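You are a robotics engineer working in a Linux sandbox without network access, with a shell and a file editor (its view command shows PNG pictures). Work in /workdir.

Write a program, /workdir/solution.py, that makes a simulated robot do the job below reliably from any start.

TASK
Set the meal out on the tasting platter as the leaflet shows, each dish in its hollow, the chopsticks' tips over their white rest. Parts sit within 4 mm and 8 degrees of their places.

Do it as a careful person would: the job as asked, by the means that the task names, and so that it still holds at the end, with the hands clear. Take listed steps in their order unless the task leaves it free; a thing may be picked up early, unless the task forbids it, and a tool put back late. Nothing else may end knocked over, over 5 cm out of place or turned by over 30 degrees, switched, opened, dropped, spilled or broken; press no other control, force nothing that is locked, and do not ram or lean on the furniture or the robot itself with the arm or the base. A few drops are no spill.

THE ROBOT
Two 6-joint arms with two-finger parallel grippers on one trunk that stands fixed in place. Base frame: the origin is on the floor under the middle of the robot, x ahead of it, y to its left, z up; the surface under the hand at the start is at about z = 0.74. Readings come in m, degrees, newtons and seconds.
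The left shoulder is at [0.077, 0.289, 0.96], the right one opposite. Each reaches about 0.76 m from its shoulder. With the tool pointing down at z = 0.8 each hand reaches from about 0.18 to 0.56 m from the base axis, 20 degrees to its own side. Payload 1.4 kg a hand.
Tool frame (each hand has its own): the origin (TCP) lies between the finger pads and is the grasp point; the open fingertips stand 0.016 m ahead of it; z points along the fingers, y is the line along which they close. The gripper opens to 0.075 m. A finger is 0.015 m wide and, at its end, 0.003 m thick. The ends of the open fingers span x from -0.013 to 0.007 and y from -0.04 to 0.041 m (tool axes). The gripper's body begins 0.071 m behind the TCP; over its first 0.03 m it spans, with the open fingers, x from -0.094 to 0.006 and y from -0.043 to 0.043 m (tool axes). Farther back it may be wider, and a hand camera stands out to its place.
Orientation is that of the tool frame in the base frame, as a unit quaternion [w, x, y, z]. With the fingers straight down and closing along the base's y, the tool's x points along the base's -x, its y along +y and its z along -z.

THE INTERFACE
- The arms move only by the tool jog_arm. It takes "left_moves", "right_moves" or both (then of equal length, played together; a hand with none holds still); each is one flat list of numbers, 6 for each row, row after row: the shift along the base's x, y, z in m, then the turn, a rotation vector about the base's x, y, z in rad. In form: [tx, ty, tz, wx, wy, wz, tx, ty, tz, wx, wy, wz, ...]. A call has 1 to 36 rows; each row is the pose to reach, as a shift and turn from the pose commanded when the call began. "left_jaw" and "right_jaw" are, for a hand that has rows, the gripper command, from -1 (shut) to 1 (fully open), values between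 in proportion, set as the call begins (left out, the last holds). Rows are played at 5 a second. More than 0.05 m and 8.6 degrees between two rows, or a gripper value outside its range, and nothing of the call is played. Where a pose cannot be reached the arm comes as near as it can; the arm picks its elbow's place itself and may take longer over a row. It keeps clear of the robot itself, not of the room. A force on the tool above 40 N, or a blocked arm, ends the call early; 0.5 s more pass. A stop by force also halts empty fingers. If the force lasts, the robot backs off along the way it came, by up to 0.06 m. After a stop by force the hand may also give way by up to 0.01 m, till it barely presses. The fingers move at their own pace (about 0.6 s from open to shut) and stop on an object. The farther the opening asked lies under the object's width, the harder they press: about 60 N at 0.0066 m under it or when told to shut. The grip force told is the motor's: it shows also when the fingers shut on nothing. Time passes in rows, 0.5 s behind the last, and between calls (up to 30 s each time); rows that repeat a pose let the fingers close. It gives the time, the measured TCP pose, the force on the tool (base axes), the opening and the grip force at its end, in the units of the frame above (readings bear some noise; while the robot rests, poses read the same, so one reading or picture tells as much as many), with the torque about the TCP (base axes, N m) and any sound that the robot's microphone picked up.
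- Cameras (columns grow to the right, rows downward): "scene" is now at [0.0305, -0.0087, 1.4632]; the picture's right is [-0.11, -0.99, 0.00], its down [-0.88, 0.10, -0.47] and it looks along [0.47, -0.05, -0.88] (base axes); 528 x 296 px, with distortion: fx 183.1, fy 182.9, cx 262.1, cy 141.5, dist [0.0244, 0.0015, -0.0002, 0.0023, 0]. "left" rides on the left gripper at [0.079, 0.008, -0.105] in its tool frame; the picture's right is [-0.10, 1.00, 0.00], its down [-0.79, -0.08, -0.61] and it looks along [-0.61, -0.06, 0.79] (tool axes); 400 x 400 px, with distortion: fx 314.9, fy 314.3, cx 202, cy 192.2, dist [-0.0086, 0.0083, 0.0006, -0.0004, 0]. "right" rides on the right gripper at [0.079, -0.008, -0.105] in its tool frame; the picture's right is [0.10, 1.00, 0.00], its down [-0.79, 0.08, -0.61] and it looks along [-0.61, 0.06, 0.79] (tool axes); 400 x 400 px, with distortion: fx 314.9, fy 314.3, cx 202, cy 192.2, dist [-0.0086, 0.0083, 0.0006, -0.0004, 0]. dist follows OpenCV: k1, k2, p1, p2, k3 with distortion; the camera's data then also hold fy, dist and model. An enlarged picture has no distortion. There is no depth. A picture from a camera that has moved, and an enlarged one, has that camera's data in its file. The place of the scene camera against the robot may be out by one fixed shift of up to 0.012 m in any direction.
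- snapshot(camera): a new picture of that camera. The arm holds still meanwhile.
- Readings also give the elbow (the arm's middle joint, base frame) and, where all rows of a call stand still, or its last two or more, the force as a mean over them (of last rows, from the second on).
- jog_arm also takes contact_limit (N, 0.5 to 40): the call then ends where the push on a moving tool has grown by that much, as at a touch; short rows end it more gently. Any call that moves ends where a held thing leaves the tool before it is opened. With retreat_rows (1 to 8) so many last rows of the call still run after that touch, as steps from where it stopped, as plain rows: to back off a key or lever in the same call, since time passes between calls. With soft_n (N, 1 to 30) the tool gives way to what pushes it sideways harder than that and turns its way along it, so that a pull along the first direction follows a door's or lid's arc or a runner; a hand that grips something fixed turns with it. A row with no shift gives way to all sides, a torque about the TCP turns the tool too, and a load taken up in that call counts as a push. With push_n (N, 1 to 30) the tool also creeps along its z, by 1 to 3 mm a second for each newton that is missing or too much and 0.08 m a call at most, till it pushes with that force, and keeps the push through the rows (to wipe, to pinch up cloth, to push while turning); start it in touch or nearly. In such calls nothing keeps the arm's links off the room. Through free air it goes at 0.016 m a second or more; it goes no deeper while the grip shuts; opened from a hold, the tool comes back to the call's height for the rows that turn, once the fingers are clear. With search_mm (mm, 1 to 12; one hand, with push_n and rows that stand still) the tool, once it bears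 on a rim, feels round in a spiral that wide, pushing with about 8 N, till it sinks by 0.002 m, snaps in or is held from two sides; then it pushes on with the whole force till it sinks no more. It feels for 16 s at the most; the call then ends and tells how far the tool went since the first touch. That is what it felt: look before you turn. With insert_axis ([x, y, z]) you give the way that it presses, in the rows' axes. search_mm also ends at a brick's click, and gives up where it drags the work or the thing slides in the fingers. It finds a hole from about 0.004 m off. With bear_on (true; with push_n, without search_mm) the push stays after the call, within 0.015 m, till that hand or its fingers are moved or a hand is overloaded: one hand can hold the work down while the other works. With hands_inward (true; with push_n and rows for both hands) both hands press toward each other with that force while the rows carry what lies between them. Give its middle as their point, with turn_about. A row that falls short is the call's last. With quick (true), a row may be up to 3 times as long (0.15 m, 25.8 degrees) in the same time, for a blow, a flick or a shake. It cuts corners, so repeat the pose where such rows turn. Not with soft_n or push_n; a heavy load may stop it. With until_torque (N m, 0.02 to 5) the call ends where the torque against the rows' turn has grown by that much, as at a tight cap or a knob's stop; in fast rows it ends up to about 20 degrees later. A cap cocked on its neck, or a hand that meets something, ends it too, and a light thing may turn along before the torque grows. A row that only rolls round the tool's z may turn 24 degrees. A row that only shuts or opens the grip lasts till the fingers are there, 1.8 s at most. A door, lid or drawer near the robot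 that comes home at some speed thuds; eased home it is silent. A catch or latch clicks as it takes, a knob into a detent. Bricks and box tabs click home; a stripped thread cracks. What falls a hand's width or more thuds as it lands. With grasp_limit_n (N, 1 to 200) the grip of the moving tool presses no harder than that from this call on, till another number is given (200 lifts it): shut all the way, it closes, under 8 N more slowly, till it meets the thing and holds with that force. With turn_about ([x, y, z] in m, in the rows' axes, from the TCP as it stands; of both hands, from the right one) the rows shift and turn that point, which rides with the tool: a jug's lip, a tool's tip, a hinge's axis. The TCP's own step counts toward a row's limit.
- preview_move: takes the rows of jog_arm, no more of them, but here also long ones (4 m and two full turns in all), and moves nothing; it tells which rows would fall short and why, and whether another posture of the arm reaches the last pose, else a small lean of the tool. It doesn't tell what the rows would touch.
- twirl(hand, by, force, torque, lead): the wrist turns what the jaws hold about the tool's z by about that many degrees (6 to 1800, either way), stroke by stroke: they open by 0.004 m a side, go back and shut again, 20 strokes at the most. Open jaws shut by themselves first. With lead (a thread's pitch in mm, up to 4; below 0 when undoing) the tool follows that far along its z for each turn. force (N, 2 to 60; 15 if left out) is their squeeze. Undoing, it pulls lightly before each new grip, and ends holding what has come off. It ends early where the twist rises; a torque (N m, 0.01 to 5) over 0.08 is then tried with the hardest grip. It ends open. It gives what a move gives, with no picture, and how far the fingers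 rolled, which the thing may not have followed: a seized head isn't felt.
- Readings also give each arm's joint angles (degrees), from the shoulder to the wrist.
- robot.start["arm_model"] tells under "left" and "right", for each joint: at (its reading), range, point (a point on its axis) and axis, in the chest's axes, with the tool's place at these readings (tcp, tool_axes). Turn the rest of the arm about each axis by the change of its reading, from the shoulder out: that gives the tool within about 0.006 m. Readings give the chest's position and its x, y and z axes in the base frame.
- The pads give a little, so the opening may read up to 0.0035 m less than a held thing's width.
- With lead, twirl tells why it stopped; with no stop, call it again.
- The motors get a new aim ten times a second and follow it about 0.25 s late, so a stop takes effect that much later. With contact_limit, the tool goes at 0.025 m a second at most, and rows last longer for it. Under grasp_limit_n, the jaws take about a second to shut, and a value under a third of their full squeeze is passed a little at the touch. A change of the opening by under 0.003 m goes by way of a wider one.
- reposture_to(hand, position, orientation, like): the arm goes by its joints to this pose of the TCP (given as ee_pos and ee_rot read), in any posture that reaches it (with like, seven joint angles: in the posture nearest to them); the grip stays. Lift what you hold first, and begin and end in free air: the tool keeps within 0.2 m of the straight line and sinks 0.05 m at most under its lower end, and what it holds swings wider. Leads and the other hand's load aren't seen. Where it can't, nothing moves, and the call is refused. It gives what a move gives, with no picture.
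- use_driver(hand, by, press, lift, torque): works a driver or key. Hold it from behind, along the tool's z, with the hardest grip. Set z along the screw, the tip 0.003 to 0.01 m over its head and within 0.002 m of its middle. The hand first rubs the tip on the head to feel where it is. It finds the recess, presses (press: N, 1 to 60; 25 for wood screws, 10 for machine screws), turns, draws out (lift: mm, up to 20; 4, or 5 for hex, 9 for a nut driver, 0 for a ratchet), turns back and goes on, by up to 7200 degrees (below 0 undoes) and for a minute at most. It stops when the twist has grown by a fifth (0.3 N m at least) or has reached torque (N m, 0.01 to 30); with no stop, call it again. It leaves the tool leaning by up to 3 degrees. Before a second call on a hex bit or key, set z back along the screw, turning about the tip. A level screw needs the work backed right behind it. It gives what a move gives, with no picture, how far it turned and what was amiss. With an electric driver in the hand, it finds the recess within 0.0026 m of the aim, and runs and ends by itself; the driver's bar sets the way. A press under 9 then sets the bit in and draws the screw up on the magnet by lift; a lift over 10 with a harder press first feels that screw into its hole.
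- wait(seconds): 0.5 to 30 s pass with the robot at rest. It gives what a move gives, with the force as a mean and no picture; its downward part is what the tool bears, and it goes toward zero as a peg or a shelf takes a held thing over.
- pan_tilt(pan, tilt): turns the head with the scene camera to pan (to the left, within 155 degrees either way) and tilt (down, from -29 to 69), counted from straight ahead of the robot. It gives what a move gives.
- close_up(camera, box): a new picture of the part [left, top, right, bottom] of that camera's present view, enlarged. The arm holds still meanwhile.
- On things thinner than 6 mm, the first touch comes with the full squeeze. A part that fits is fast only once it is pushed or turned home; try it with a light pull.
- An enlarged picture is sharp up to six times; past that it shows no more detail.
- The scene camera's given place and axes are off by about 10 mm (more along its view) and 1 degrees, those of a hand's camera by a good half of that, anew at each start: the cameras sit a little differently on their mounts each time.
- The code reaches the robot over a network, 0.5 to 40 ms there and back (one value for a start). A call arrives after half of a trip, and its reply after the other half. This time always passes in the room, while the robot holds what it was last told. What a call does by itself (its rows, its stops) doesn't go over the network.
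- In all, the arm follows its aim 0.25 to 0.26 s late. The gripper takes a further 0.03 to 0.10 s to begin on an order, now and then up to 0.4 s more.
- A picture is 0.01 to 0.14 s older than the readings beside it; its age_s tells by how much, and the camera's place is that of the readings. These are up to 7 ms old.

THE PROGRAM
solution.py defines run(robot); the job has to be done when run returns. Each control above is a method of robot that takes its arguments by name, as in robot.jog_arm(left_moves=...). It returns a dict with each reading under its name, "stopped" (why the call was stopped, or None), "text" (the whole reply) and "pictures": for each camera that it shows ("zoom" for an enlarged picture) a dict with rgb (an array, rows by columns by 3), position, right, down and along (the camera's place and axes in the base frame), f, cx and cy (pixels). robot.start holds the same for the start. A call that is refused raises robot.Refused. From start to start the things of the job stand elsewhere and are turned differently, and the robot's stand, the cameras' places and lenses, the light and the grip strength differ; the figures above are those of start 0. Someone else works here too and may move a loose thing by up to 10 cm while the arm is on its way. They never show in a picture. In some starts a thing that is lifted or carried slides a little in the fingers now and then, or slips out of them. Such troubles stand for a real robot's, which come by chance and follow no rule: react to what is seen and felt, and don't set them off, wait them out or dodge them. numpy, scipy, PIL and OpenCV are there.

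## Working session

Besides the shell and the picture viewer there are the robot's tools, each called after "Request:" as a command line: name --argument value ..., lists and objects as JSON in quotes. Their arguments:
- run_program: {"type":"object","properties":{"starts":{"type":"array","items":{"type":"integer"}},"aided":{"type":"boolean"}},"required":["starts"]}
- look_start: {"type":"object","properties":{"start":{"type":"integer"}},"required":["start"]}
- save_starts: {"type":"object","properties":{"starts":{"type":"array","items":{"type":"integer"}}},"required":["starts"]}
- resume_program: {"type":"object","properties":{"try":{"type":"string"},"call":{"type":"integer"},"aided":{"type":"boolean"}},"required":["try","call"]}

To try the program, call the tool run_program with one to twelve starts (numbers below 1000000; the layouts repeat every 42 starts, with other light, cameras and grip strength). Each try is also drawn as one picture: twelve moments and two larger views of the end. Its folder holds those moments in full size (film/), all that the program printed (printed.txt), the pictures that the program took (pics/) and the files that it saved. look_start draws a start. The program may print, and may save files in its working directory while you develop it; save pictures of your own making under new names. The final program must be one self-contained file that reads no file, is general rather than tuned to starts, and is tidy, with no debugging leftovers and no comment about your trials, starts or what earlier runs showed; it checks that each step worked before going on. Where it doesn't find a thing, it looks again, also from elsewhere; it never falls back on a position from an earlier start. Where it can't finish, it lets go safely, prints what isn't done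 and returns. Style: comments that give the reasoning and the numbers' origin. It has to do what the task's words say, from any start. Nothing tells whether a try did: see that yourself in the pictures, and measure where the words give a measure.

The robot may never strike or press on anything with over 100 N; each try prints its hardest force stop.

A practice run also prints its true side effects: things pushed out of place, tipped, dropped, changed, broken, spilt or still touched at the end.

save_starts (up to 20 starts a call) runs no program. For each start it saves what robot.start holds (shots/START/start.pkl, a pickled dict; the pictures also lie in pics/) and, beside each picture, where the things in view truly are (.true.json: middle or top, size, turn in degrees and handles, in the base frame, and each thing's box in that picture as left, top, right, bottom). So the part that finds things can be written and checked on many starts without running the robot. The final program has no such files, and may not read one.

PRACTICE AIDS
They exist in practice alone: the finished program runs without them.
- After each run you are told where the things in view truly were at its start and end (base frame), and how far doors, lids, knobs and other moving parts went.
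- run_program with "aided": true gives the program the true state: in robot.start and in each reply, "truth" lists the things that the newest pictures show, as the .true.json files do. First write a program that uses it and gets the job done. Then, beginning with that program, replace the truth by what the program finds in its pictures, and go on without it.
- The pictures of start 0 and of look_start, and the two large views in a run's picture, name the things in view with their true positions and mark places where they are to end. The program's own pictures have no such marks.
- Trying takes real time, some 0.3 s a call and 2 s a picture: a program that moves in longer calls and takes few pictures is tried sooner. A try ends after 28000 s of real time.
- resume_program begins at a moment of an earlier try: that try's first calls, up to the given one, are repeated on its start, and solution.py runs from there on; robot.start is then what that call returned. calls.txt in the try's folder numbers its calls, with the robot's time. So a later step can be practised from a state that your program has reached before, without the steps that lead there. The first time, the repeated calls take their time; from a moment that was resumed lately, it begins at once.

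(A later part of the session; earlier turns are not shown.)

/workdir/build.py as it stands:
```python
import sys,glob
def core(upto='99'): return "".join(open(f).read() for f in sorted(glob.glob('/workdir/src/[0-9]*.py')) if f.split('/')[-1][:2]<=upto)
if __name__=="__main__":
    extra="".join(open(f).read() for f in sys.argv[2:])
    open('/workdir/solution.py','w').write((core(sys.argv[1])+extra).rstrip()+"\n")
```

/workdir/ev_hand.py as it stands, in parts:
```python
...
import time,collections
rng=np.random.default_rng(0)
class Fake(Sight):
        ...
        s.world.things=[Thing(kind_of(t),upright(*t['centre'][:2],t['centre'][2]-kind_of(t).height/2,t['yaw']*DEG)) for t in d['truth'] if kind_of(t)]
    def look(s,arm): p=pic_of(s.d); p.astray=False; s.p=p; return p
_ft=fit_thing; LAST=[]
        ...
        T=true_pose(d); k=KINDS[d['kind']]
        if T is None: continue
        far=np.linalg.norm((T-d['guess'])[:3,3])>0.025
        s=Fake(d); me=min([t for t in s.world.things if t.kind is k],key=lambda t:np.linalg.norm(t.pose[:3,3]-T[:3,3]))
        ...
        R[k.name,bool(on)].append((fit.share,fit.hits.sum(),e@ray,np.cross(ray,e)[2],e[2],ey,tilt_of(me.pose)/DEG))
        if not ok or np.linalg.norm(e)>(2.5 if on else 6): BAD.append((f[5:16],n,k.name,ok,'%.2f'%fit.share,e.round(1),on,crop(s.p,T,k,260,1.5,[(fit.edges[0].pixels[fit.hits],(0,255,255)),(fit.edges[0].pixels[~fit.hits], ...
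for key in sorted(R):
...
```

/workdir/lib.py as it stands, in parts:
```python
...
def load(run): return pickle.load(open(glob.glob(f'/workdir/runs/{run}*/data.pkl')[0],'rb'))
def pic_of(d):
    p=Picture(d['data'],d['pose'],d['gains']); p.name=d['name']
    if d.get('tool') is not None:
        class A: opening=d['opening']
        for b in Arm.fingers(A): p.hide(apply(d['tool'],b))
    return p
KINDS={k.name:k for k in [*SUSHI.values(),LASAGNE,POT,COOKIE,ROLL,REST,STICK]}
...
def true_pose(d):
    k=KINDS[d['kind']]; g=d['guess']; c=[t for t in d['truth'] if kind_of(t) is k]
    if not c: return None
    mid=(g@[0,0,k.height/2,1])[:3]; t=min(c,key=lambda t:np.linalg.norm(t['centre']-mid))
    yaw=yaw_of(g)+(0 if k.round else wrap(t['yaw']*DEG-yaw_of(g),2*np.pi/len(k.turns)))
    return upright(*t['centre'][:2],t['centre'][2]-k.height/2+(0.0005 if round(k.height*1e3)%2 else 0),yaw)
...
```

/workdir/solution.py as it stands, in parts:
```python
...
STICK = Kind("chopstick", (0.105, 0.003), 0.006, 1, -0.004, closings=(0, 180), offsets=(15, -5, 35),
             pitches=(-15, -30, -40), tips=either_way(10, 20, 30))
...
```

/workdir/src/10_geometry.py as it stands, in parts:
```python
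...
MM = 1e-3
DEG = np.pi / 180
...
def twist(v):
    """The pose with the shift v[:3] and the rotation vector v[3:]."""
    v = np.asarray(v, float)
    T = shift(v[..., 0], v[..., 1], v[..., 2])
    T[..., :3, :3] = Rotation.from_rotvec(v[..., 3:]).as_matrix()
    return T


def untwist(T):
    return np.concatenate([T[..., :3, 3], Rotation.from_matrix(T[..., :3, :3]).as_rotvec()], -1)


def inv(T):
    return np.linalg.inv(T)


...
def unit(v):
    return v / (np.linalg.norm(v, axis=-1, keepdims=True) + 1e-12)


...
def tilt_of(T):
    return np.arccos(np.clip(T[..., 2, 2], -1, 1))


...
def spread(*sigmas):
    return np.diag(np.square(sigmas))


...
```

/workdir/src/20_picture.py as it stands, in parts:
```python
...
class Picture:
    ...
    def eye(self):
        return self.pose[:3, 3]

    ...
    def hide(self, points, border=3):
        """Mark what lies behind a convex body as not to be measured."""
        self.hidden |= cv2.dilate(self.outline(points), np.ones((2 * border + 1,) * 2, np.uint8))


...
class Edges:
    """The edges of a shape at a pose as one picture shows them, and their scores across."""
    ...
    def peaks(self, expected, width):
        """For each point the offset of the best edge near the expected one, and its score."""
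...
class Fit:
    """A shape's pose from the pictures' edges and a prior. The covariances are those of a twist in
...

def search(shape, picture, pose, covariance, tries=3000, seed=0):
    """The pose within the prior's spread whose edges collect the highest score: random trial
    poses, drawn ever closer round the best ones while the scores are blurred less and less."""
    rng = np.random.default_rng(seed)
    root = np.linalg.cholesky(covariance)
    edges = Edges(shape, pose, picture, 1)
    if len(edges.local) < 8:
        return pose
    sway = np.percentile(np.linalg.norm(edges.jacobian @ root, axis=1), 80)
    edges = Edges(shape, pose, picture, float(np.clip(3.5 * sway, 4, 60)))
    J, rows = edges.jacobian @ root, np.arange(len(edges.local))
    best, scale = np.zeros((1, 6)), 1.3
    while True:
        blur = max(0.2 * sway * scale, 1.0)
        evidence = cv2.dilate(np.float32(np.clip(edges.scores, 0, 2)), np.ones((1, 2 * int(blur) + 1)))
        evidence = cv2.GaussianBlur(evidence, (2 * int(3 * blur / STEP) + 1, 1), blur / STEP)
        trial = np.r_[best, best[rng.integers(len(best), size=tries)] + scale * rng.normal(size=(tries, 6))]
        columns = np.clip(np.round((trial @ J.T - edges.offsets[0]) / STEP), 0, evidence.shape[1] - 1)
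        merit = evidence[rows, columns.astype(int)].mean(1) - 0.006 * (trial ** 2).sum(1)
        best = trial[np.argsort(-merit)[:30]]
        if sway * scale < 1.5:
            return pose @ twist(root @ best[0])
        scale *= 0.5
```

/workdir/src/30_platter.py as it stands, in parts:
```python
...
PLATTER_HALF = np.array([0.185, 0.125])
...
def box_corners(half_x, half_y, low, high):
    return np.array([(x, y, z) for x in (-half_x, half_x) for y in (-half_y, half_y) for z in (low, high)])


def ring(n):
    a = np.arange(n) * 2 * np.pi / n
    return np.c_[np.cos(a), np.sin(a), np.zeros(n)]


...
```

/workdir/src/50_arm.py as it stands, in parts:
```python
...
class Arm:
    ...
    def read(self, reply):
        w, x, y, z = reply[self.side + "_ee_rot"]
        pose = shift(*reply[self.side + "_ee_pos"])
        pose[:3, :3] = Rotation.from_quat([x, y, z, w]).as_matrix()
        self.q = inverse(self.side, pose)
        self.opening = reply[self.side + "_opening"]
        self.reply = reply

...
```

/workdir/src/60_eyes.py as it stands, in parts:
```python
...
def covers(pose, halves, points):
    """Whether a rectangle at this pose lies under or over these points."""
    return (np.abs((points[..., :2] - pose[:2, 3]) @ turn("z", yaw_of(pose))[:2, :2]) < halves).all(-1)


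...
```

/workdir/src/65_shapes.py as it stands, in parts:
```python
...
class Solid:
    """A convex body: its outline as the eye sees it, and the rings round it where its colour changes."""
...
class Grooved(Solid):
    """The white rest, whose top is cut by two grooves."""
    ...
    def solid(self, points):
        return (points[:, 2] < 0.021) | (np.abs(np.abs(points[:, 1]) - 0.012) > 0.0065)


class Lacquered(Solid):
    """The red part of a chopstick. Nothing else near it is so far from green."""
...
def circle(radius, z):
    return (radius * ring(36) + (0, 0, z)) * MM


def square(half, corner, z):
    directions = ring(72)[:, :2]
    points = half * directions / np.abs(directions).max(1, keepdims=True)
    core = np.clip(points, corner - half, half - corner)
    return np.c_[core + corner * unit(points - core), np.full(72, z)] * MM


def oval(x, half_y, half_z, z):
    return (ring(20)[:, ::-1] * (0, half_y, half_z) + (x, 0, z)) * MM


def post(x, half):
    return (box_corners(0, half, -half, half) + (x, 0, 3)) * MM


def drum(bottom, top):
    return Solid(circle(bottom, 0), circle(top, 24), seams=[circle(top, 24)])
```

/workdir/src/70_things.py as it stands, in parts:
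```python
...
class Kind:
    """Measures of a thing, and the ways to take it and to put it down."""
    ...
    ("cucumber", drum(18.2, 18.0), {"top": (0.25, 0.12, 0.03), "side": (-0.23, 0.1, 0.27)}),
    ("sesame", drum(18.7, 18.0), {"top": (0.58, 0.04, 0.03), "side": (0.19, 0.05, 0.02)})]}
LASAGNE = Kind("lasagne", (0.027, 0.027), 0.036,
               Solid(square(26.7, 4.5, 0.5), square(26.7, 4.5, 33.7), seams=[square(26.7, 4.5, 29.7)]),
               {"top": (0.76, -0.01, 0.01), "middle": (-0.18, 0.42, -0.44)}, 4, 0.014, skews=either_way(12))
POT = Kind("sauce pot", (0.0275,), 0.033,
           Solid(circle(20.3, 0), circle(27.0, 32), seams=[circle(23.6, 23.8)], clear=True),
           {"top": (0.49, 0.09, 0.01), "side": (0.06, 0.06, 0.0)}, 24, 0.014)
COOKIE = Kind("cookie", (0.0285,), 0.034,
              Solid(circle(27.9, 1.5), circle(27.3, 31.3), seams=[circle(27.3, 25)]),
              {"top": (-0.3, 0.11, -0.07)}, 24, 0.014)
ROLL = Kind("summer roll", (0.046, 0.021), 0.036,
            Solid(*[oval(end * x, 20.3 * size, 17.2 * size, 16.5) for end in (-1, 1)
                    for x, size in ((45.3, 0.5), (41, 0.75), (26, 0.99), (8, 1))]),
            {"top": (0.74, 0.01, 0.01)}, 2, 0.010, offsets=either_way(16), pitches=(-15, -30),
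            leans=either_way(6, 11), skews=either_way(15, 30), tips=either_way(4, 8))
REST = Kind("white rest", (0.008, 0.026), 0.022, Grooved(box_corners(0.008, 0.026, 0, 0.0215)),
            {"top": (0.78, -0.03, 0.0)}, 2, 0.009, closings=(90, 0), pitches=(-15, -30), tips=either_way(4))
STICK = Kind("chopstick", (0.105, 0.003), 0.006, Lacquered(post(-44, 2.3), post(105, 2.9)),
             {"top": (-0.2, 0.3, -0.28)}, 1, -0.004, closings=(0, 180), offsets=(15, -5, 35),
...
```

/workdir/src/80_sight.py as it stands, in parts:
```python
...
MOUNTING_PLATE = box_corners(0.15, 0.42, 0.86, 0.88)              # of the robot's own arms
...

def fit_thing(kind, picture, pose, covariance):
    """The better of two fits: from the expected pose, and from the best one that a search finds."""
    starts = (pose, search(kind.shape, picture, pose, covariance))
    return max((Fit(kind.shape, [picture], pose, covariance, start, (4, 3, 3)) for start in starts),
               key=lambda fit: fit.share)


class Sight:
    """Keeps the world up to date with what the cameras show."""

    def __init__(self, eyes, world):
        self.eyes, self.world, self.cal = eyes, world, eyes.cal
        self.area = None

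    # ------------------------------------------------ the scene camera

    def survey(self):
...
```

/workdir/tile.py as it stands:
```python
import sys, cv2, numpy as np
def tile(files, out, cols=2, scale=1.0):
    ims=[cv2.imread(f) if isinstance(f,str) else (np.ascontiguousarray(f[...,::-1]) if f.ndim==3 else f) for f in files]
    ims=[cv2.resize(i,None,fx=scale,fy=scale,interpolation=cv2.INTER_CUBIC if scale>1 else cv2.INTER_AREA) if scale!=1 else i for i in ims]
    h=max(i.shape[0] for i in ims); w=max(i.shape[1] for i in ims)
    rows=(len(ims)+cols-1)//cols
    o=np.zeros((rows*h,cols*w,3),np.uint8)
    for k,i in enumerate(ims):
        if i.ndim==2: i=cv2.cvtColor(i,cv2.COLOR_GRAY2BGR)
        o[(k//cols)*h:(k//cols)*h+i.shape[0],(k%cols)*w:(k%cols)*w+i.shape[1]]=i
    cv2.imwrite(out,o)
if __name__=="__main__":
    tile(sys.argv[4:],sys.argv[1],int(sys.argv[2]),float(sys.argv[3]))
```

```bash
cd /workdir && python3 - <<'EOF'
s=open('ev_hand.py').read()
s=s.replace("        if T is None: continue\n","        if T is None or 'start15' in f: continue\n        cnt[f,d['kind']]+=1\n        if cnt[f,d['kind']]>10: continue\n").replace("BAD=[]\n","BAD=[]; cnt=collections.Counter()\n")
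s=s.replace("np.linalg.norm(e)>(2.5 if on else 6)","np.linalg.norm(e)>(3.2 if on else 6)")
open('ev_hand.py','w').write(s)
EOF
export OMP_NUM_THREADS=1; python3 ev_hand.py locate > my/l.txt & python3 ev_hand.py held > my/h.txt; wait; grep -v off my/l.txt; grep -v ' off ' my/h.txt
```

```text
far 013_start4/ 26 nori sushi False 0.00 0
far 013_start6/ 37 nori sushi False 0.08 5
far 013_start8/ 2 sauce pot False 0.08 7
chopstick       on  6 share [0.95 0.98 1.  ] hits>= 79.0 mean [-1.5 -0.2  0.2 -0.1  0.6] sd [0.4 0.2 0.1 0.4 0.2]
cookie          on  6 share [0.76 0.8  0.86] hits>= 61.0 mean [-1.3 -0.2  0.1  0.   0.4] sd [0.8 0.6 0.2 0.  0.2]
cucumber sushi  on  15 share [0.55 0.81 0.89] hits>= 29.0 mean [-0.5  0.3  0.3  0.   0.5] sd [1.1 1.5 0.5 0.  0.3]
lasagne         on  13 share [0.81 0.85 0.93] hits>= 75.0 mean [-1.5  0.1  1.3  1.2  1.1] sd [1.2 0.5 0.5 0.3 0.3]
nori sushi      on  11 share [0.66 0.78 0.86] hits>= 39.0 mean [-0.4 -0.6 -0.2  0.   0.5] sd [1.  0.7 0.3 0.  0.2]
sauce pot       on  7 share [0.63 0.65 0.7 ] hits>= 57.0 mean [-2.7 -0.4  0.4  0.   0.5] sd [0.7 0.6 0.7 0.  0.4]
sesame sushi    on  11 share [0.7  0.71 0.85] hits>= 41.0 mean [-0.2  0.1 -0.4  0.   0.6] sd [0.5 0.8 0.4 0.  0.3]
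summer roll     on  6 share [0.57 0.59 0.64] hits>= 35.0 mean [-0.8 -0.3 -0.2 -0.8  0.3] sd [1.1 1.1 0.5 0.8 0.2]
white rest      on  5 share [0.98 0.98 1.  ] hits>= 30.0 mean [-0.5 -0.3 -0.5  0.3  0.5] sd [0.4 0.4 0.2 0.  0.4]
013_start3/ 6 sauce pot True 0.68 [-1.7 -3.1  0.1] True
013_start3/ 18 lasagne True 0.95 [-2.8 -0.5  1.8] True
013_start3/ 29 summer roll False 0.50 [-7.2  1.5  0. ] False
013_start5/ 33 cookie False 0.49 [-1.9 -3.   0. ] False
013_start6/ 8 sauce pot True 0.76 [-2.1 -2.6  1.5] True
013_start6/ 129 white rest False 0.31 [ 0.7 -2.   0. ] False
013_start7/ 5 sauce pot True 0.63 [-3.2  0.   0.9] True
013_start8/ 5 sauce pot True 0.77 [-1.3  6.5 -0.7] False
013_start8/ 9 sauce pot True 0.71 [-2.2 -2.4  0.7] True
013_start8/ 24 summer roll False 0.55 [-5.1 -2.3  0. ] False
013_start8/ 45 cucumber sushi False 0.55 [3.4 4.1 0. ] True
chopstick       on  6 share [1. 1. 1.] hits>= 34.0 mean [ 0.3 -0.1  0.3 -0.   0.4] sd [0.7 0.5 0.4 0.3 0.1]
cookie          on  11 share [0.84 0.84 0.89] hits>= 49.0 mean [-0.6 -0.  -0.6  0.   0.5] sd [0.5 0.4 0.4 0.  0.2]
cucumber sushi  on  19 share [0.62 0.78 0.91] hits>= 25.0 mean [-0.6  0.  -0.8  0.   1.2] sd [1.3 0.7 0.7 0.  1.1]
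lasagne         on  22 share [0.73 0.8  0.86] hits>= 48.0 mean [ 0.3 -0.1 -0.6  0.3  1.4] sd [1.9 0.6 1.5 0.3 1.7]
nori sushi      on  12 share [0.89 0.91 0.97] hits>= 38.0 mean [-0.1 -0.2 -1.2  0.   0.4] sd [0.9 0.6 0.7 0.  0.2]
sauce pot       on  14 share [0.7  0.81 0.85] hits>= 54.0 mean [-0.1 -0.5 -1.9  0.   1.5] sd [1.  0.4 0.4 0.  0.8]
sesame sushi    on  22 share [0.57 0.73 0.81] hits>= 24.0 mean [ 0.1 -0.1 -1.1  0.   1.1] sd [1.1 0.8 1.  0.  1.5]
summer roll     on  11 share [0.49 0.57 0.7 ] hits>= 19.0 mean [-2.  -0.   2.   0.3  1.6] sd [1.1 0.6 2.3 0.7 1. ]
white rest      on  10 share [0.95 0.95 0.98] hits>= 20.0 mean [-0.3 -0.5 -0.9 -0.3  1.2] sd [0.7 0.4 0.8 0.4 0.9]
013_start0/ 22 summer roll True 0.77 [-1.7 -0.6  5.9] False
013_start0/ 23 summer roll True 0.76 [0.3 1.3 3.3] True
013_start3/ 10 lasagne True 0.86 [-1.7 -2.4  2.3] True
013_start3/ 15 lasagne True 0.76 [-3.6 -1.4  1.6] True
013_start3/ 26 summer roll False 0.42 [ 1.2 -0.1 20.7] False
013_start3/ 58 sesame sushi True 0.98 [-0.3 -2.4 -2.7] True
013_start3/ 59 sesame sushi True 0.95 [-1.2 -2.4 -2.7] True
013_start4/ 9 lasagne True 0.73 [ 1.9 -0.9 -5.8] True
013_start6/ 12 lasagne True 0.84 [ 4.6  0.7 -1.5] True
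013_start6/ 18 summer roll True 0.74 [ 0.8 -3.1  1.4] True
013_start7/ 20 summer roll True 0.66 [-1.   2.6  5. ] True
013_start7/ 21 summer roll True 0.76 [-0.9  3.   5.8] True
013_start7/ 22 summer roll True 0.70 [0.1 2.3 4.9] True
013_start7/ 42 cucumber sushi True 0.80 [-2.5  2.5 -0.6] True
013_start8/ 55 sesame sushi True 0.57 [ 2.4 -0.6 -4.1] True
```

View /workdir/my/held.png

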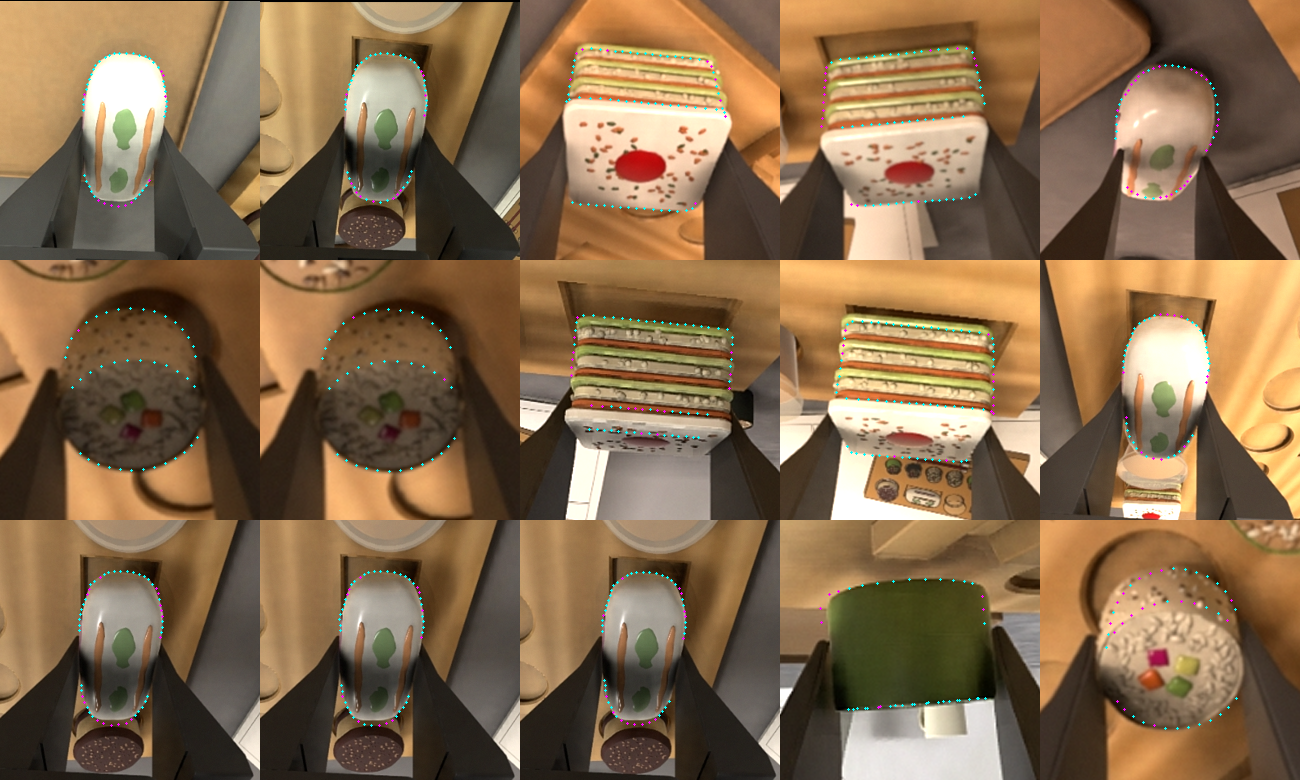

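View /workdir/my/locate.png

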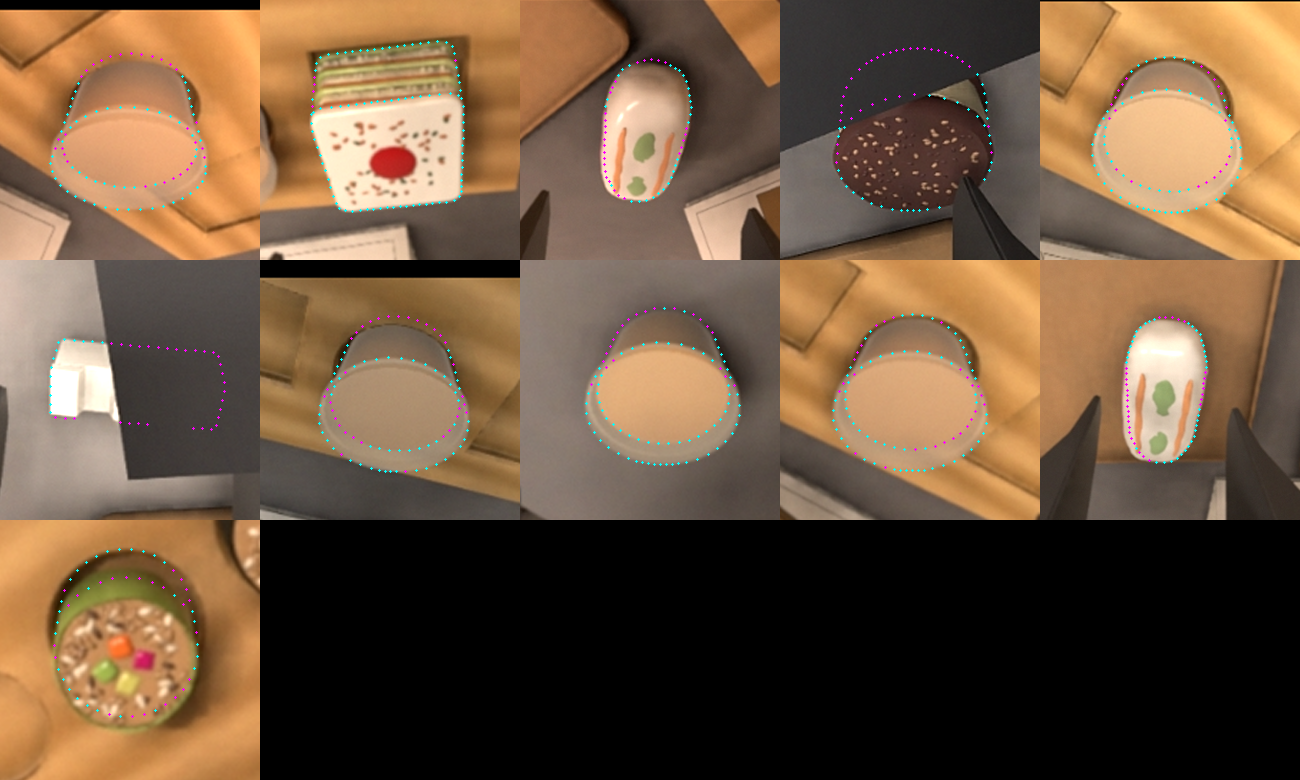

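```bash
cd /workdir && cat > tune.py <<'EOF'
from lib import *
import time,collections
def sushi(r0,r1,z0,z1): return Solid(circle(r0,z0),circle(r1,z1),seams=[circle(r1,z1)])
def roll(a,b,c,z,p):
    xs=np.sin(np.linspace(-1,1,17)*np.pi/2)**1*0.999; p=p/4
    return Solid(*[oval(a*x,b*(1-abs(x)**p)**(1/p),c*(1-abs(x)**p)**(1/p),z) for x in xs])
M={'nori sushi':(sushi,[18.2,18.1,0,24]),'cucumber sushi':(sushi,[18.2,18,0,24]),'sesame sushi':(sushi,[18.7,18,0,24]),
 'sauce pot':(lambda r0,z0,r1,z1,rs,zs:Solid(circle(r0,z0),circle(r1,z1),seams=[circle(rs,zs)],clear=True),[20.5,1,27.5,32.5,24,24]),
 'cookie':(lambda r0,z0,r1,z1,zs:Solid(circle(r0,z0),circle(r1,z1),seams=[circle(r1,zs)]),[27.9,1.5,27.5,32,25]),
 'lasagne':(lambda h0,z0,h1,z1,c,zs:Solid(square(h0,c,z0),square(h1,c,z1),seams=[square(h1,c,zs)]),[26.7,.5,26.7,34,4.5,30]),
 'summer roll':(roll,[46,21,18,18,14]),
 'white rest':(lambda a,b,z0,z1:Grooved(box_corners(a,b,z0,z1)*MM),[8,26,0,21.5]),
 'chopstick':(lambda x0,h0,x1,h1:Lacquered(post(x0,h0),post(x1,h1)),[-44,2.3,105,2.9])}
def samples(name,pat):
    S=[]; cnt=collections.Counter()
    for f in sorted(glob.glob(f'runs/{pat}*/data.pkl')):
        if 'start15' in f and '013' in f: continue
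        for d in pickle.load(open(f,'rb')):
            if d['kind']!=name or d['tag'] not in('locate','held'): continue
            T=true_pose(d)
            if T is None or np.linalg.norm((T-d['guess'])[:3,3])>0.006 or not covers(d['platter'],PLATTER_HALF+0.07*(name=='chopstick'),T[:3,3]): continue
            t=min(d['truth'],key=lambda t:np.linalg.norm(t['centre']-(T@KINDS[name].middle)[:3]))
            if t['tilt']>3 and name!='chopstick': continue
            if d['tag']=='held': T[:3,:3]=d['guess'][:3,:3]; h=KINDS[name].height/2; T[:3,3]+=(0,0,h)-T[:3,2]*h
            cnt[f,d['tag']]+=1
            if cnt[f,d['tag']]<=2: S.append((pic_of(d),T,d))
    return S
if __name__=='__main__':
  for name in sys.argv[2:]:
    name=[k for k in M if name in k][0]; make,p=M[name]; p=np.array(p,float); t0=time.time()
    S=samples(name,sys.argv[1])[:40]; k=KINDS[name]
    cov=spread(1*MM,1*MM,0.7*MM,1*DEG,1*DEG,1*DEG)
    def ev(p,poses):
        sh=make(*p); tot=[]; out=[]; sh_=[]
        for (pic,T,d),st in zip(S,poses):
            f=Fit(sh,[pic],T,cov,start=st,reaches=(3,) if st is not None else (6,4,3)); e=Edges(sh,f.pose,pic,2)
            o,s=e.peaks(np.zeros(len(e.local)),2); tot.append(np.mean(np.clip(s-0.5,0,1)*np.exp(-0.5*(o/0.8)**2))); out.append(f.pose); sh_.append(f.share)
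        E=np.array([((P-T)@k.middle)[:3] for P,(_,T,_) in zip(out,S)])*1e3
        ray=np.array([unit((T[:3,3]-pic.eye)*(1,1,0)) for pic,T,_ in S]); E=np.c_[(E*ray).sum(1),np.cross(ray,E)[:,2],E[:,2]]
        return np.mean(tot)-0.03*np.minimum((E**2).sum(1),9).mean(),out,E,sh_
    best,poses,E,sh=ev(p,[None]*len(S)); b0=best
    for step in (1,0.5,0.25):
        for rep in range(4):
            ch=False
            moves=list(np.eye(len(p)))+([np.array([1,1,0,0]),np.array([0,0,1,1])] if 'sushi' in name else [])
            for m in moves:
                for sg in (1,-1):
                    q=p+m*sg*step; r=ev(q,poses)
                    if r[0]>best+0.001: (best,poses,E,sh),p,ch=r,q,True; break
            if not ch: break
    print(name,len(S),'%.2f->%.2f'%(b0,best),p,'err',E.mean(0),E.std(0),'share',np.percentile(sh,[0,50]),'%.0fs'%(time.time()-t0),flush=True)
EOF
export OMP_NUM_THREADS=1; python3 tune.py 013 roll lasagne nori rest chop > my/l.txt & python3 tune.py 013 pot cookie cucumber sesame > my/h.txt; wait; cat my/l.txt my/h.txt
```

```text
summer roll 15 0.52->0.65 [46.5 22.  17.5 16.  13.5] err [-0.11  0.27  0.  ] [0.46 0.49 0.18] share [0.57 0.75] 14s
lasagne 22 0.66->0.78 [26.95 -1.25 26.95 33.75  6.25 30.  ] err [-0.06  0.13 -0.07] [0.49 0.44 0.25] share [0.71 0.87] 22s
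nori sushi 24 0.74->0.77 [18.2  18.1  -1.25 23.  ] err [ 0.22 -0.32 -0.06] [0.45 0.5  0.31] share [0.74 0.91] 18s
white rest 12 0.80->0.87 [ 8.  26.   0.5 21. ] err [-0.73 -0.26 -0.19] [0.44 0.28 0.12] share [0.93 0.99] 6s
chopstick 12 0.90->0.95 [-42.5    2.55 106.     2.9 ] err [ 0.03 -0.24  0.01] [0.29 0.39 0.13] share [0.97 1.  ] 7s
sauce pot 18 0.46->0.63 [20.   -1.   27.25 31.5  24.   23.  ] err [-0.48 -0.44 -1.04] [0.68 0.49 0.44] share [0.63 0.79] 24s
cookie 15 0.63->0.74 [27.9   0.75 27.25 30.75 24.75] err [-0.55 -0.14 -0.12] [0.47 0.39 0.31] share [0.76 0.9 ] 17s
cucumber sushi 23 0.72->0.75 [18.2 18.  -1.5 23. ] err [ 0.21 -0.18  0.05] [0.62 0.68 0.34] share [0.75 0.91] 19s
sesame sushi 23 0.66->0.71 [18.7  17.75 -0.75 23.25] err [ 0.1  -0.08 -0.01] [0.5  0.6  0.18] share [0.68 0.87] 22s
```

```bash
cd /workdir && python3 - <<'EOF'
s=open('src/65_shapes.py').read()
old=s[s.index("def oval("):s.index("def post(")]
s=s.replace(old,'''def loaf(half_x, half_y, half_z, z):
    """Oval in section, and blunter at the ends than an ellipsoid."""
    along = 0.999 * np.sin(np.linspace(-1, 1, 17) * np.pi / 2)
    return [(ring(20)[:, ::-1] * (0, half_y, half_z) * (1 - abs(x) ** 3.4) ** (1 / 3.4) + (x * half_x, 0, z)) * MM
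            for x in along]


''')
s=s.replace("Solid(circle(bottom, 0), circle(top, 24), seams=[circle(top, 24)])","Solid(circle(bottom, -0.7), circle(top, 23.4), seams=[circle(top, 23.4)])")
open('src/65_shapes.py','w').write(s)
s=open('src/70_things.py').read()
s=s.replace("drum(18.7, 18.0)","drum(18.7, 17.8)")
s=s.replace("Solid(square(26.7, 4.5, 0.5), square(26.7, 4.5, 33.7), seams=[square(26.7, 4.5, 29.7)])","Solid(square(27, 6, -1), square(27, 6, 33.8), seams=[square(27, 6, 30)])")
s=s.replace("Solid(circle(20.3, 0), circle(27.0, 32), seams=[circle(23.6, 23.8)], clear=True)","Solid(circle(20, -1), circle(27.3, 31.3), seams=[circle(24, 22.8)], clear=True)")
s=s.replace("Solid(circle(27.9, 1.5), circle(27.3, 31.3), seams=[circle(27.3, 25)])","Solid(circle(27.9, 0.8), circle(27.3, 30.8), seams=[circle(27.3, 24.8)])")
old=s[s.index("ROLL = Kind("):s.index('            {"top": (0.74')]
s=s.replace(old,'ROLL = Kind("summer roll", (0.046, 0.021), 0.036, Solid(*loaf(46.5, 22, 17.5, 16.2)),\n')
s=s.replace("box_corners(0.008, 0.026, 0, 0.0215)","box_corners(0.008, 0.026, 0, 0.0211)")
s=s.replace("post(-44, 2.3), post(105, 2.9)","post(-43, 2.5), post(105.7, 2.9)")
open('src/70_things.py','w').write(s)
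s=open('src/65_shapes.py').read()
s=s.replace("(points[:, 2] < 0.021)","(points[:, 2] < 0.0205)")
open('src/65_shapes.py','w').write(s)
s=open('src/80_sight.py').read()
old=s[s.index("def fit_thing("):s.index("class Sight")]
s=s.replace(old,'''def fit_thing(kind, picture, pose, covariance):
    """The best fit from the expected pose and from searches round it. Stripes and the hollows' rims
    make false fits, so the two ways in which the thing may lie farthest off are searched apart."""
    values, vectors = np.linalg.eigh(covariance[:3, :3])
    steps = [covariance[:, :3] @ vectors[:, i] / np.sqrt(values[i]) for i in (1, 2) if values[i] > (2.5 * MM) ** 2]
    starts = [pose, search(kind.shape, picture, pose, covariance)] + [
        search(kind.shape, picture, pose @ twist(way * step), covariance / 3) for step in steps for way in (-1.5, 1.5)]

    def merit(fit):
        drift = untwist(inv(pose) @ fit.pose)
        return fit.share * min(len(fit.hits) / 20, 1) - 0.005 * drift @ np.linalg.solve(covariance, drift)

    return max((Fit(kind.shape, [picture], pose, covariance, start, (4, 3, 3)) for start in starts), key=merit)


''')
open('src/80_sight.py','w').write(s)
s=open('src/20_picture.py').read()
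s=s.replace("tries=3000, seed=0):","tries=1500):").replace("default_rng(seed)","default_rng(0)")
open('src/20_picture.py','w').write(s)
s=open('ev_hand.py').read()
s=s.replace("p.astray=False;","p.astray=False; p.hide(MOUNTING_PLATE);")
open('ev_hand.py','w').write(s)
EOF
grep -n "def outline" -A8 src/20_picture.py >/dev/null; export OMP_NUM_THREADS=1; python3 ev_hand.py locate > my/l.txt & python3 ev_hand.py held > my/h.txt; wait; cut -c1-120 my/l.txt; grep -v ' off ' my/h.txt
```

```text
far 013_start4/ 26 nori sushi False 0.00 0
far 013_start6/ 37 nori sushi False 0.08 5
far 013_start8/ 2 sauce pot False 0.09 8
chopstick       off 18 share [0.96 0.98 1.  ] hits>= 37.0 mean [-0.4 -0.5  0.1  0.1  0.5] sd [1.1 0.5 0.3 0.3 0.3]
chopstick       on  6 share [1. 1. 1.] hits>= 83.0 mean [-0.7 -0.3  0.1 -0.1  0.3] sd [0.4 0.3 0.1 0.3 0.1]
cookie          off 20 share [0.48 0.83 0.91] hits>= 33.0 mean [-0.7  0.5  0.1  0.   0.3] sd [1.  1.2 0.9 0.  0.2]
cookie          on  6 share [0.79 0.83 0.88] hits>= 65.0 mean [-1.3 -0.3  0.5  0.   0.4] sd [0.6 0.6 0.3 0.  0.2]
cucumber sushi  off 24 share [0.82 0.89 0.95] hits>= 49.0 mean [-0.5 -0.4  0.   0.   0.5] sd [2.1 1.4 0.5 0.  0.2]
cucumber sushi  on  15 share [0.79 0.81 0.87] hits>= 42.0 mean [-0.3 -0.1  0.4  0.   0.6] sd [1.  0.8 0.4 0.  0.3]
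lasagne         off 14 share [0.84 0.88 0.95] hits>= 79.0 mean [ 0.1  0.9 -0.8  1.   0.7] sd [1.5 1.2 0.9 0.3 0.5]
lasagne         on  13 share [0.83 0.9  0.94] hits>= 78.0 mean [ 0.6  0.1 -0.3  1.   0.6] sd [1.  0.5 0.6 0.3 0.3]
nori sushi      off 29 share [0.72 0.79 0.94] hits>= 39.0 mean [ 0.5 -0.6 -0.8  0.   0.7] sd [2.2 1.3 0.8 0.  0.4]
nori sushi      on  11 share [0.78 0.8  0.86] hits>= 43.0 mean [ 0.  -0.6  0.   0.   0.5] sd [1.  0.6 0.4 0.  0.4]
sauce pot       off 15 share [0.86 0.89 0.91] hits>= 79.0 mean [-1.7  1.9 -1.3  0.   0.4] sd [1.4 1.1 0.5 0.  0.3]
sauce pot       on  7 share [0.68 0.68 0.76] hits>= 61.0 mean [-1.2 -0.4 -0.1  0.   0.7] sd [0.5 0.6 0.1 0.  0.5]
sesame sushi    off 24 share [0.63 0.69 0.79] hits>= 38.0 mean [ 0.2 -0.4 -0.2  0.   0.6] sd [1.4 1.3 0.4 0.  0.2]
sesame sushi    on  11 share [0.74 0.79 0.89] hits>= 43.0 mean [ 0.1  0.1 -0.   0.   0.7] sd [0.5 0.7 0.4 0.  0.3]
summer roll     off 14 share [0.65 0.72 0.84] hits>= 43.0 mean [ 0.7  0.6  0.2 -0.   0.5] sd [0.3 0.5 0.5 0.7 0.3]
summer roll     on  6 share [0.84 0.88 0.93] hits>= 54.0 mean [-0.1  0.5 -0.1 -0.1  0.5] sd [0.6 0.5 0.5 0.3 0.3]
white rest      off 10 share [0.38 0.8  0.94] hits>= 17.0 mean [ 0.4  0.4 -0.1  0.1  0.4] sd [1.4 1.  0.3 0.8 0.3]
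white rest      on  5 share [0.98 0.98 1.  ] hits>= 30.0 mean [-0.5 -0.3 -0.3  0.3  0.4] sd [0.4 0.4 0.1 0.1 0.3]
013_start5/ 33 cookie False 0.48 [-1.9 -3.   0. ] False
013_start6/ 129 white rest False 0.38 [ 0.7 -2.   0. ] False
chopstick       on  6 share [1. 1. 1.] hits>= 32.0 mean [ 0.4 -0.1  0.2 -0.   0.3] sd [0.7 0.5 0.4 0.3 0.1]
cookie          on  11 share [0.89 0.9  0.92] hits>= 53.0 mean [-0.4 -0.1 -0.3  0.   0.5] sd [0.5 0.4 0.4 0.  0.2]
cucumber sushi  on  19 share [0.67 0.79 0.94] hits>= 28.0 mean [-0.5  0.  -0.4  0.   1.4] sd [1.8 0.7 1.1 0.  1.1]
lasagne         on  22 share [0.78 0.79 0.88] hits>= 52.0 mean [ 0.1  0.  -0.3  0.4  1. ] sd [2.3 0.7 0.9 0.4 0.8]
nori sushi      on  12 share [0.89 0.93 0.97] hits>= 38.0 mean [-0.1 -0.2 -0.6  0.   0.4] sd [0.9 0.6 0.6 0.  0.2]
sauce pot       on  14 share [0.7  0.77 0.85] hits>= 53.0 mean [-0.2 -0.5 -1.2  0.   1.7] sd [1.1 0.5 0.5 0.  1.2]
sesame sushi    on  22 share [0.65 0.77 0.87] hits>= 28.0 mean [ 0.1 -0.1 -0.4  0.   0.7] sd [1.1 0.8 1.2 0.  0.5]
summer roll     on  11 share [0.67 0.71 0.76] hits>= 28.0 mean [ 0.2  0.1 -1.1  0.2  1.2] sd [0.9 0.6 1.3 0.5 1.1]
white rest      on  10 share [0.95 0.95 0.98] hits>= 19.0 mean [-0.4 -0.5 -0.5 -0.3  0.8] sd [0.7 0.4 0.6 0.4 0.5]
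013_start3/ 26 summer roll True 0.62 [-3.2  5.4  4.5] False
013_start3/ 53 cucumber sushi True 0.93 [-3.6  4.3  1.6] True
013_start4/ 16 summer roll True 0.75 [ 0.9 -1.7 -2.6] True
013_start6/ 12 lasagne True 0.80 [10.1  0.4 -3.4] True
013_start6/ 17 summer roll True 0.79 [ 0.1  1.4 -3.2] True
013_start6/ 18 summer roll True 0.79 [ 0.7  0.9 -3. ] True
013_start8/ 55 sesame sushi True 0.65 [ 3.4 -1.8 -4.9] True
```

View /workdir/my/held.png

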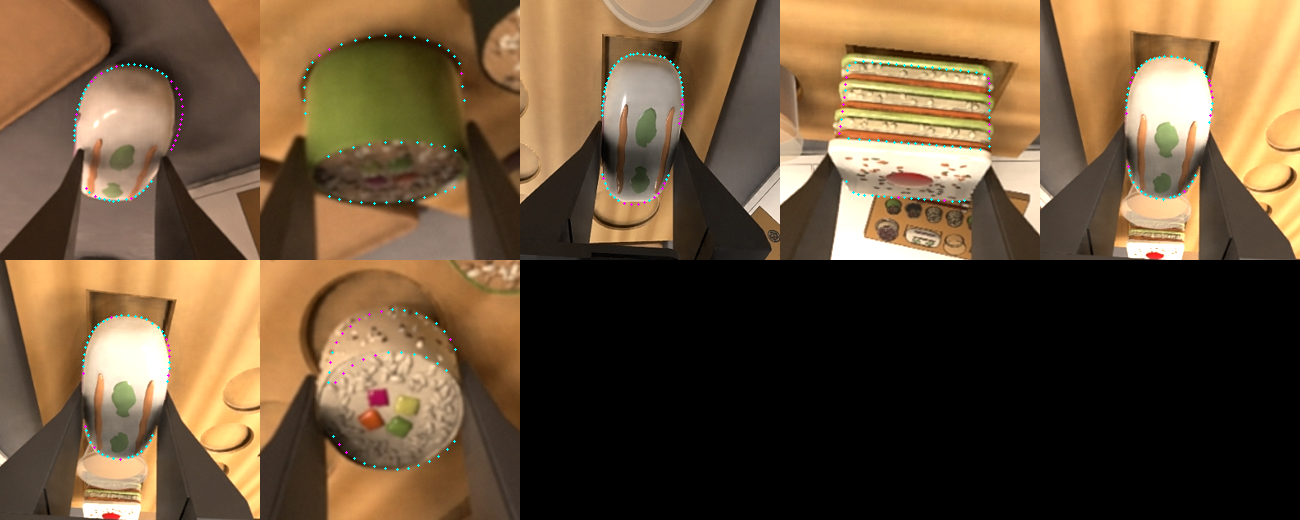

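```bash
cd /workdir && cat > v3.py <<'EOF'
from lib import *
for f in sorted(glob.glob('runs/01[0-3]*/data.pkl')):
    if 'start15' in f: continue
    prev=None
    for n,d in enumerate(pickle.load(open(f,'rb'))):
        if d['tag']!='held': prev=None; continue
        T=true_pose(d); k=KINDS[d['kind']]
        if T is None: continue
        e=((T-d['guess'])@k.middle)[:3]*1e3; t=min(d['truth'],key=lambda t:np.linalg.norm(t['centre']-(T@k.middle)[:3]))
        et=e@d['tool'][:3,:3]
        if np.hypot(et[0],et[2])>3.3 or (t['tilt']>5 and k is not STICK): print(f[5:16],n,'first' if prev is None else 'later',k.name[:8],'base',e.round(0),'tool',et.round(0),'g',(-d['tool'][2,:3]).round(1),'tilt',t['tilt'],'guess tilt %.0f'%(tilt_of(d['guess'])/DEG))
        prev=d
EOF
python3 v3.py | head -60
```

```text
011_start13 21 later sauce po base [-2.  7.  3.] tool [-4.  7.  0.] g [ 0.7 -0.   0.7] tilt 0 guess tilt 0
011_start13 38 later cookie base [ 5. -1.  2.] tool [-5. -3.  0.] g [ 0.5 -0.   0.9] tilt 1 guess tilt 0
011_start13 43 first summer r base [ 0. -5. -1.] tool [5. 1. 2.] g [-0.3 -0.2  0.9] tilt 0 guess tilt 0
011_start13 45 later summer r base [-0. -0. -0.] tool [-0. -0.  0.] g [-0.2 -0.3  0.9] tilt 6 guess tilt 8
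011_start2/ 29 later lasagne base [ 3.  3. -2.] tool [-4.  1.  2.] g [ 0.2 -0.   1. ] tilt 0 guess tilt 0
011_start2/ 46 later summer r base [-0.  3. -1.] tool [-2.  1.  2.] g [0.6 0.2 0.8] tilt 3 guess tilt 3
011_start2/ 65 later cucumber base [-2. 12. -6.] tool [-11.   5.   6.] g [-0. -0.  1.] tilt 3 guess tilt 2
011_start9/ 21 later sauce po base [3. 2. 2.] tool [-3.  0. -2.] g [-0. -0.  1.] tilt 0 guess tilt 0
013_start3/ 22 later cookie base [ 0. -1. -4.] tool [1. 0. 4.] g [0. 0. 1.] tilt 1 guess tilt 0
013_start3/ 26 first summer r base [ -1.   0. -21.] tool [10. -1. 18.] g [0.5 0.  0.9] tilt 0 guess tilt 0
013_start3/ 64 later sesame s base [ 2.  2. -3.] tool [-3. -2.  3.] g [-0. -0.  1.] tilt 2 guess tilt 2
013_start6/ 4 later sauce po base [-5. -0. -3.] tool [5. 2. 1.] g [0.3 0.  0.9] tilt 1 guess tilt 0
013_start6/ 12 later lasagne base [-3. -1. -4.] tool [ 5. -1.  2.] g [0.6 0.  0.8] tilt 0 guess tilt 1
013_start6/ 102 later nori sus base [ 2. -3. -0.] tool [-3. -1.  2.] g [0.5 0.  0.9] tilt 0 guess tilt 0
013_start6/ 131 later white re base [-2. -2. -4.] tool [2. 2. 4.] g [-0. -0.  1.] tilt 3 guess tilt 0
013_start8/ 33 later nori sus base [-3.  2. -2.] tool [3. 1. 2.] g [-0.  0.  1.] tilt 0 guess tilt 0
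013_start8/ 69 later white re base [4. 2. 1.] tool [-4.  2. -1.] g [-0. -0.  1.] tilt 1 guess tilt 0
```

```bash
cd /workdir && cat x4.py; ls runs/017*; head -c 1200 runs/017*/printed.txt; ls runs | tail -8; cat plan_test.py
```

```text
def run(robot):
    import time
    job=Job(robot); R=[]; t0=time.time()
    rng=np.random.default_rng(int(abs(robot.start['left_ee_pos'][0])*1e5))
    for side,arm in job.arms.items(): arm.swing(parked(side))
    while len(R)<330 and time.time()-t0<420:
        side=['left','right'][rng.integers(2)]; arm=job.arms[side]
        y=SIDE[side]*rng.uniform(-0.15,0.55); z=rng.choice([0.765,0.78,0.81,0.85,0.9],p=[.4,.2,.2,.1,.1])
        b=bearing_of(side,np.array([0.25,y,z])); yaw=b+rng.uniform(-115,115)*DEG; pitch=rng.choice([0,0,rng.uniform(-40,50)])*DEG; lean=rng.choice([0,0,rng.uniform(-30,30)])*DEG
        xs=np.arange(0.36,0.10,-0.02)
        aims=shift(xs,y,z)@pointing(yaw,pitch,lean); ok=joint_margin(inverse(side,aims))>0
        idx=np.nonzero(ok)[0]
        if len(idx)<4 or xs[idx[-1]]>0.25: continue
        aims=aims[idx[0]:idx[-1]+1]; xs=xs[idx[0]:idx[-1]+1]
        top=aims[0].copy(); top[2,3]=0.95
        lead=arc(side,arm.aim,top,n=4)[1:]
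        al=np.concatenate([lead,aims])
        rows=np.c_[al[:,:3,3]-arm.aim[:3,3],Rotation.from_matrix(al[:,:3,:3]@arm.aim[:3,:3].T).as_rotvec()]
        try: r=robot.preview_move(**{side+'_moves':rows.ravel().tolist()}); text=r['text']
        except robot.Refused as e: text='REFUSED '+str(e)
        R.append(dict(side=side,y=y,z=z,yaw=yaw,pitch=pitch,lean=lean,xs=xs,text=text))
    pickle.dump(R,open('prev.pkl','wb')); print(len(R),time.time()-t0)
runs/017_start1:
calls.txt
film
film.png
pics
prev.pkl
printed.txt
solution.py

runs/017_start3:
calls.txt
film
film.png
pics
prev.pkl
printed.txt
solution.py
==> runs/017_start1/printed.txt <==
330 150.42480540275574

==> runs/017_start3/printed.txt <==
330 147.99775552749634
015_start17
015_start2
015_start9
016_start0
016_start17
016_start9
017_start1
017_start3
import build,json,glob,time,sys
exec(build.core('75'))
np.set_printoptions(precision=3,suppress=True,linewidth=220)
NAMES={'nori':SUSHI['nori'],'cucumber':SUSHI['cucumber'],'sesame':SUSHI['sesame'],'lasagne':LASAGNE,'peanut':POT,'mint':ROLL,'small':COOKIE,'red':STICK}
def load(st):
    T={}
    for f in glob.glob(f'shots/{st}/pics/*.true.json'):
        tr=json.load(open(f)); tr=tr if isinstance(tr,list) else tr.get('things',tr)
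        for t in tr: T[t['name'],tuple(t['centre'])]=t
    return list(T.values())
def world_of(T):
    cal=Calibration(); pl=[t for t in T if 'platter' in t['name']][0]; cal.put_platter(upright(*pl['centre'][:2],0,pl['yaw']*DEG),1e-3); w=World(cal)
    for t in T:
        k=REST if t['name']=='chopstick rest' else NAMES.get(t['name'].split()[0]) if 'tray' not in t['name'] else None
        if k: w.things.append(Thing(k,upright(*t['centre'][:2],t['centre'][2]-k.height/2,t['yaw']*DEG)))
    s=[t for t in w.things if t.kind is STICK]; H=s[0].pose.copy(); H[:3,3]=(s[0].pose[:3,3]+s[-1].pose[:3,3])/2; H=H@shift(0.015)
    w.fixtures=[block(H@shift(x),0.008,0.026,TABLE+0.024) for x in(-.055,.055)]+[block(H,.065,.026,TABLE+.008),block(shift(pl['centre'][0]+.30,pl['centre'][1]),.08,.24,1.0)]
    return cal,w
def desc(side,T):
    y,l,p=Rotation.from_matrix((T@turn('y',np.pi))[:3,:3]).as_euler('ZXY'); return f"({wrap(y-bearing_of(side,T[:3,3]))/DEG:.0f},p{-p/DEG:.0f},l{l/DEG:.0f})"
def simulate(st,T,show=2.0):
    cal,w=world_of(T); pl=Planner(cal,w); out=[]; t0=time.time()
    for step in STEPS:
        step=list(step)
        while step:
            opts=[(pl.direct(t,t.pose,cal.platter()@g)[0],i,j) for i,(k,g) in enumerate(step) for j,t in enumerate(w.things) if t.kind is k and t.place is None]
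            if not opts: out.append('MISSING'); break
            _,i,j=min(opts); k,g=step.pop(i); t=w.things[j]; goal=cal.platter()@g
            c,side,hold=pl.choose(t,goal)
            if not np.isfinite(c): out.append(f'**{k.name[:6]} FAIL at {t.pose[:2,3]} pick {[pl.picks(s,t,t.pose)[0].min().round(1) for s in SIDE]}**')
            else:
                cp,pose=pl.puts(side,t,hold[None],goal); d=pl.direct(t,t.pose,goal)[0]
                if c>show: out.append(f'{k.name[:6]} {c:.1f}{side[0]} {desc(side,t.pose@hold)}'+(f'RELAY(d={d:.1f})' if c<d else desc(side,pose[0]@hold)))
            t.pose=goal; t.place=g
    print(st,'%.0fs'%(time.time()-t0),'; '.join(out))
if __name__=='__main__':
    for st in range(20): simulate(st,load(st),3)
```

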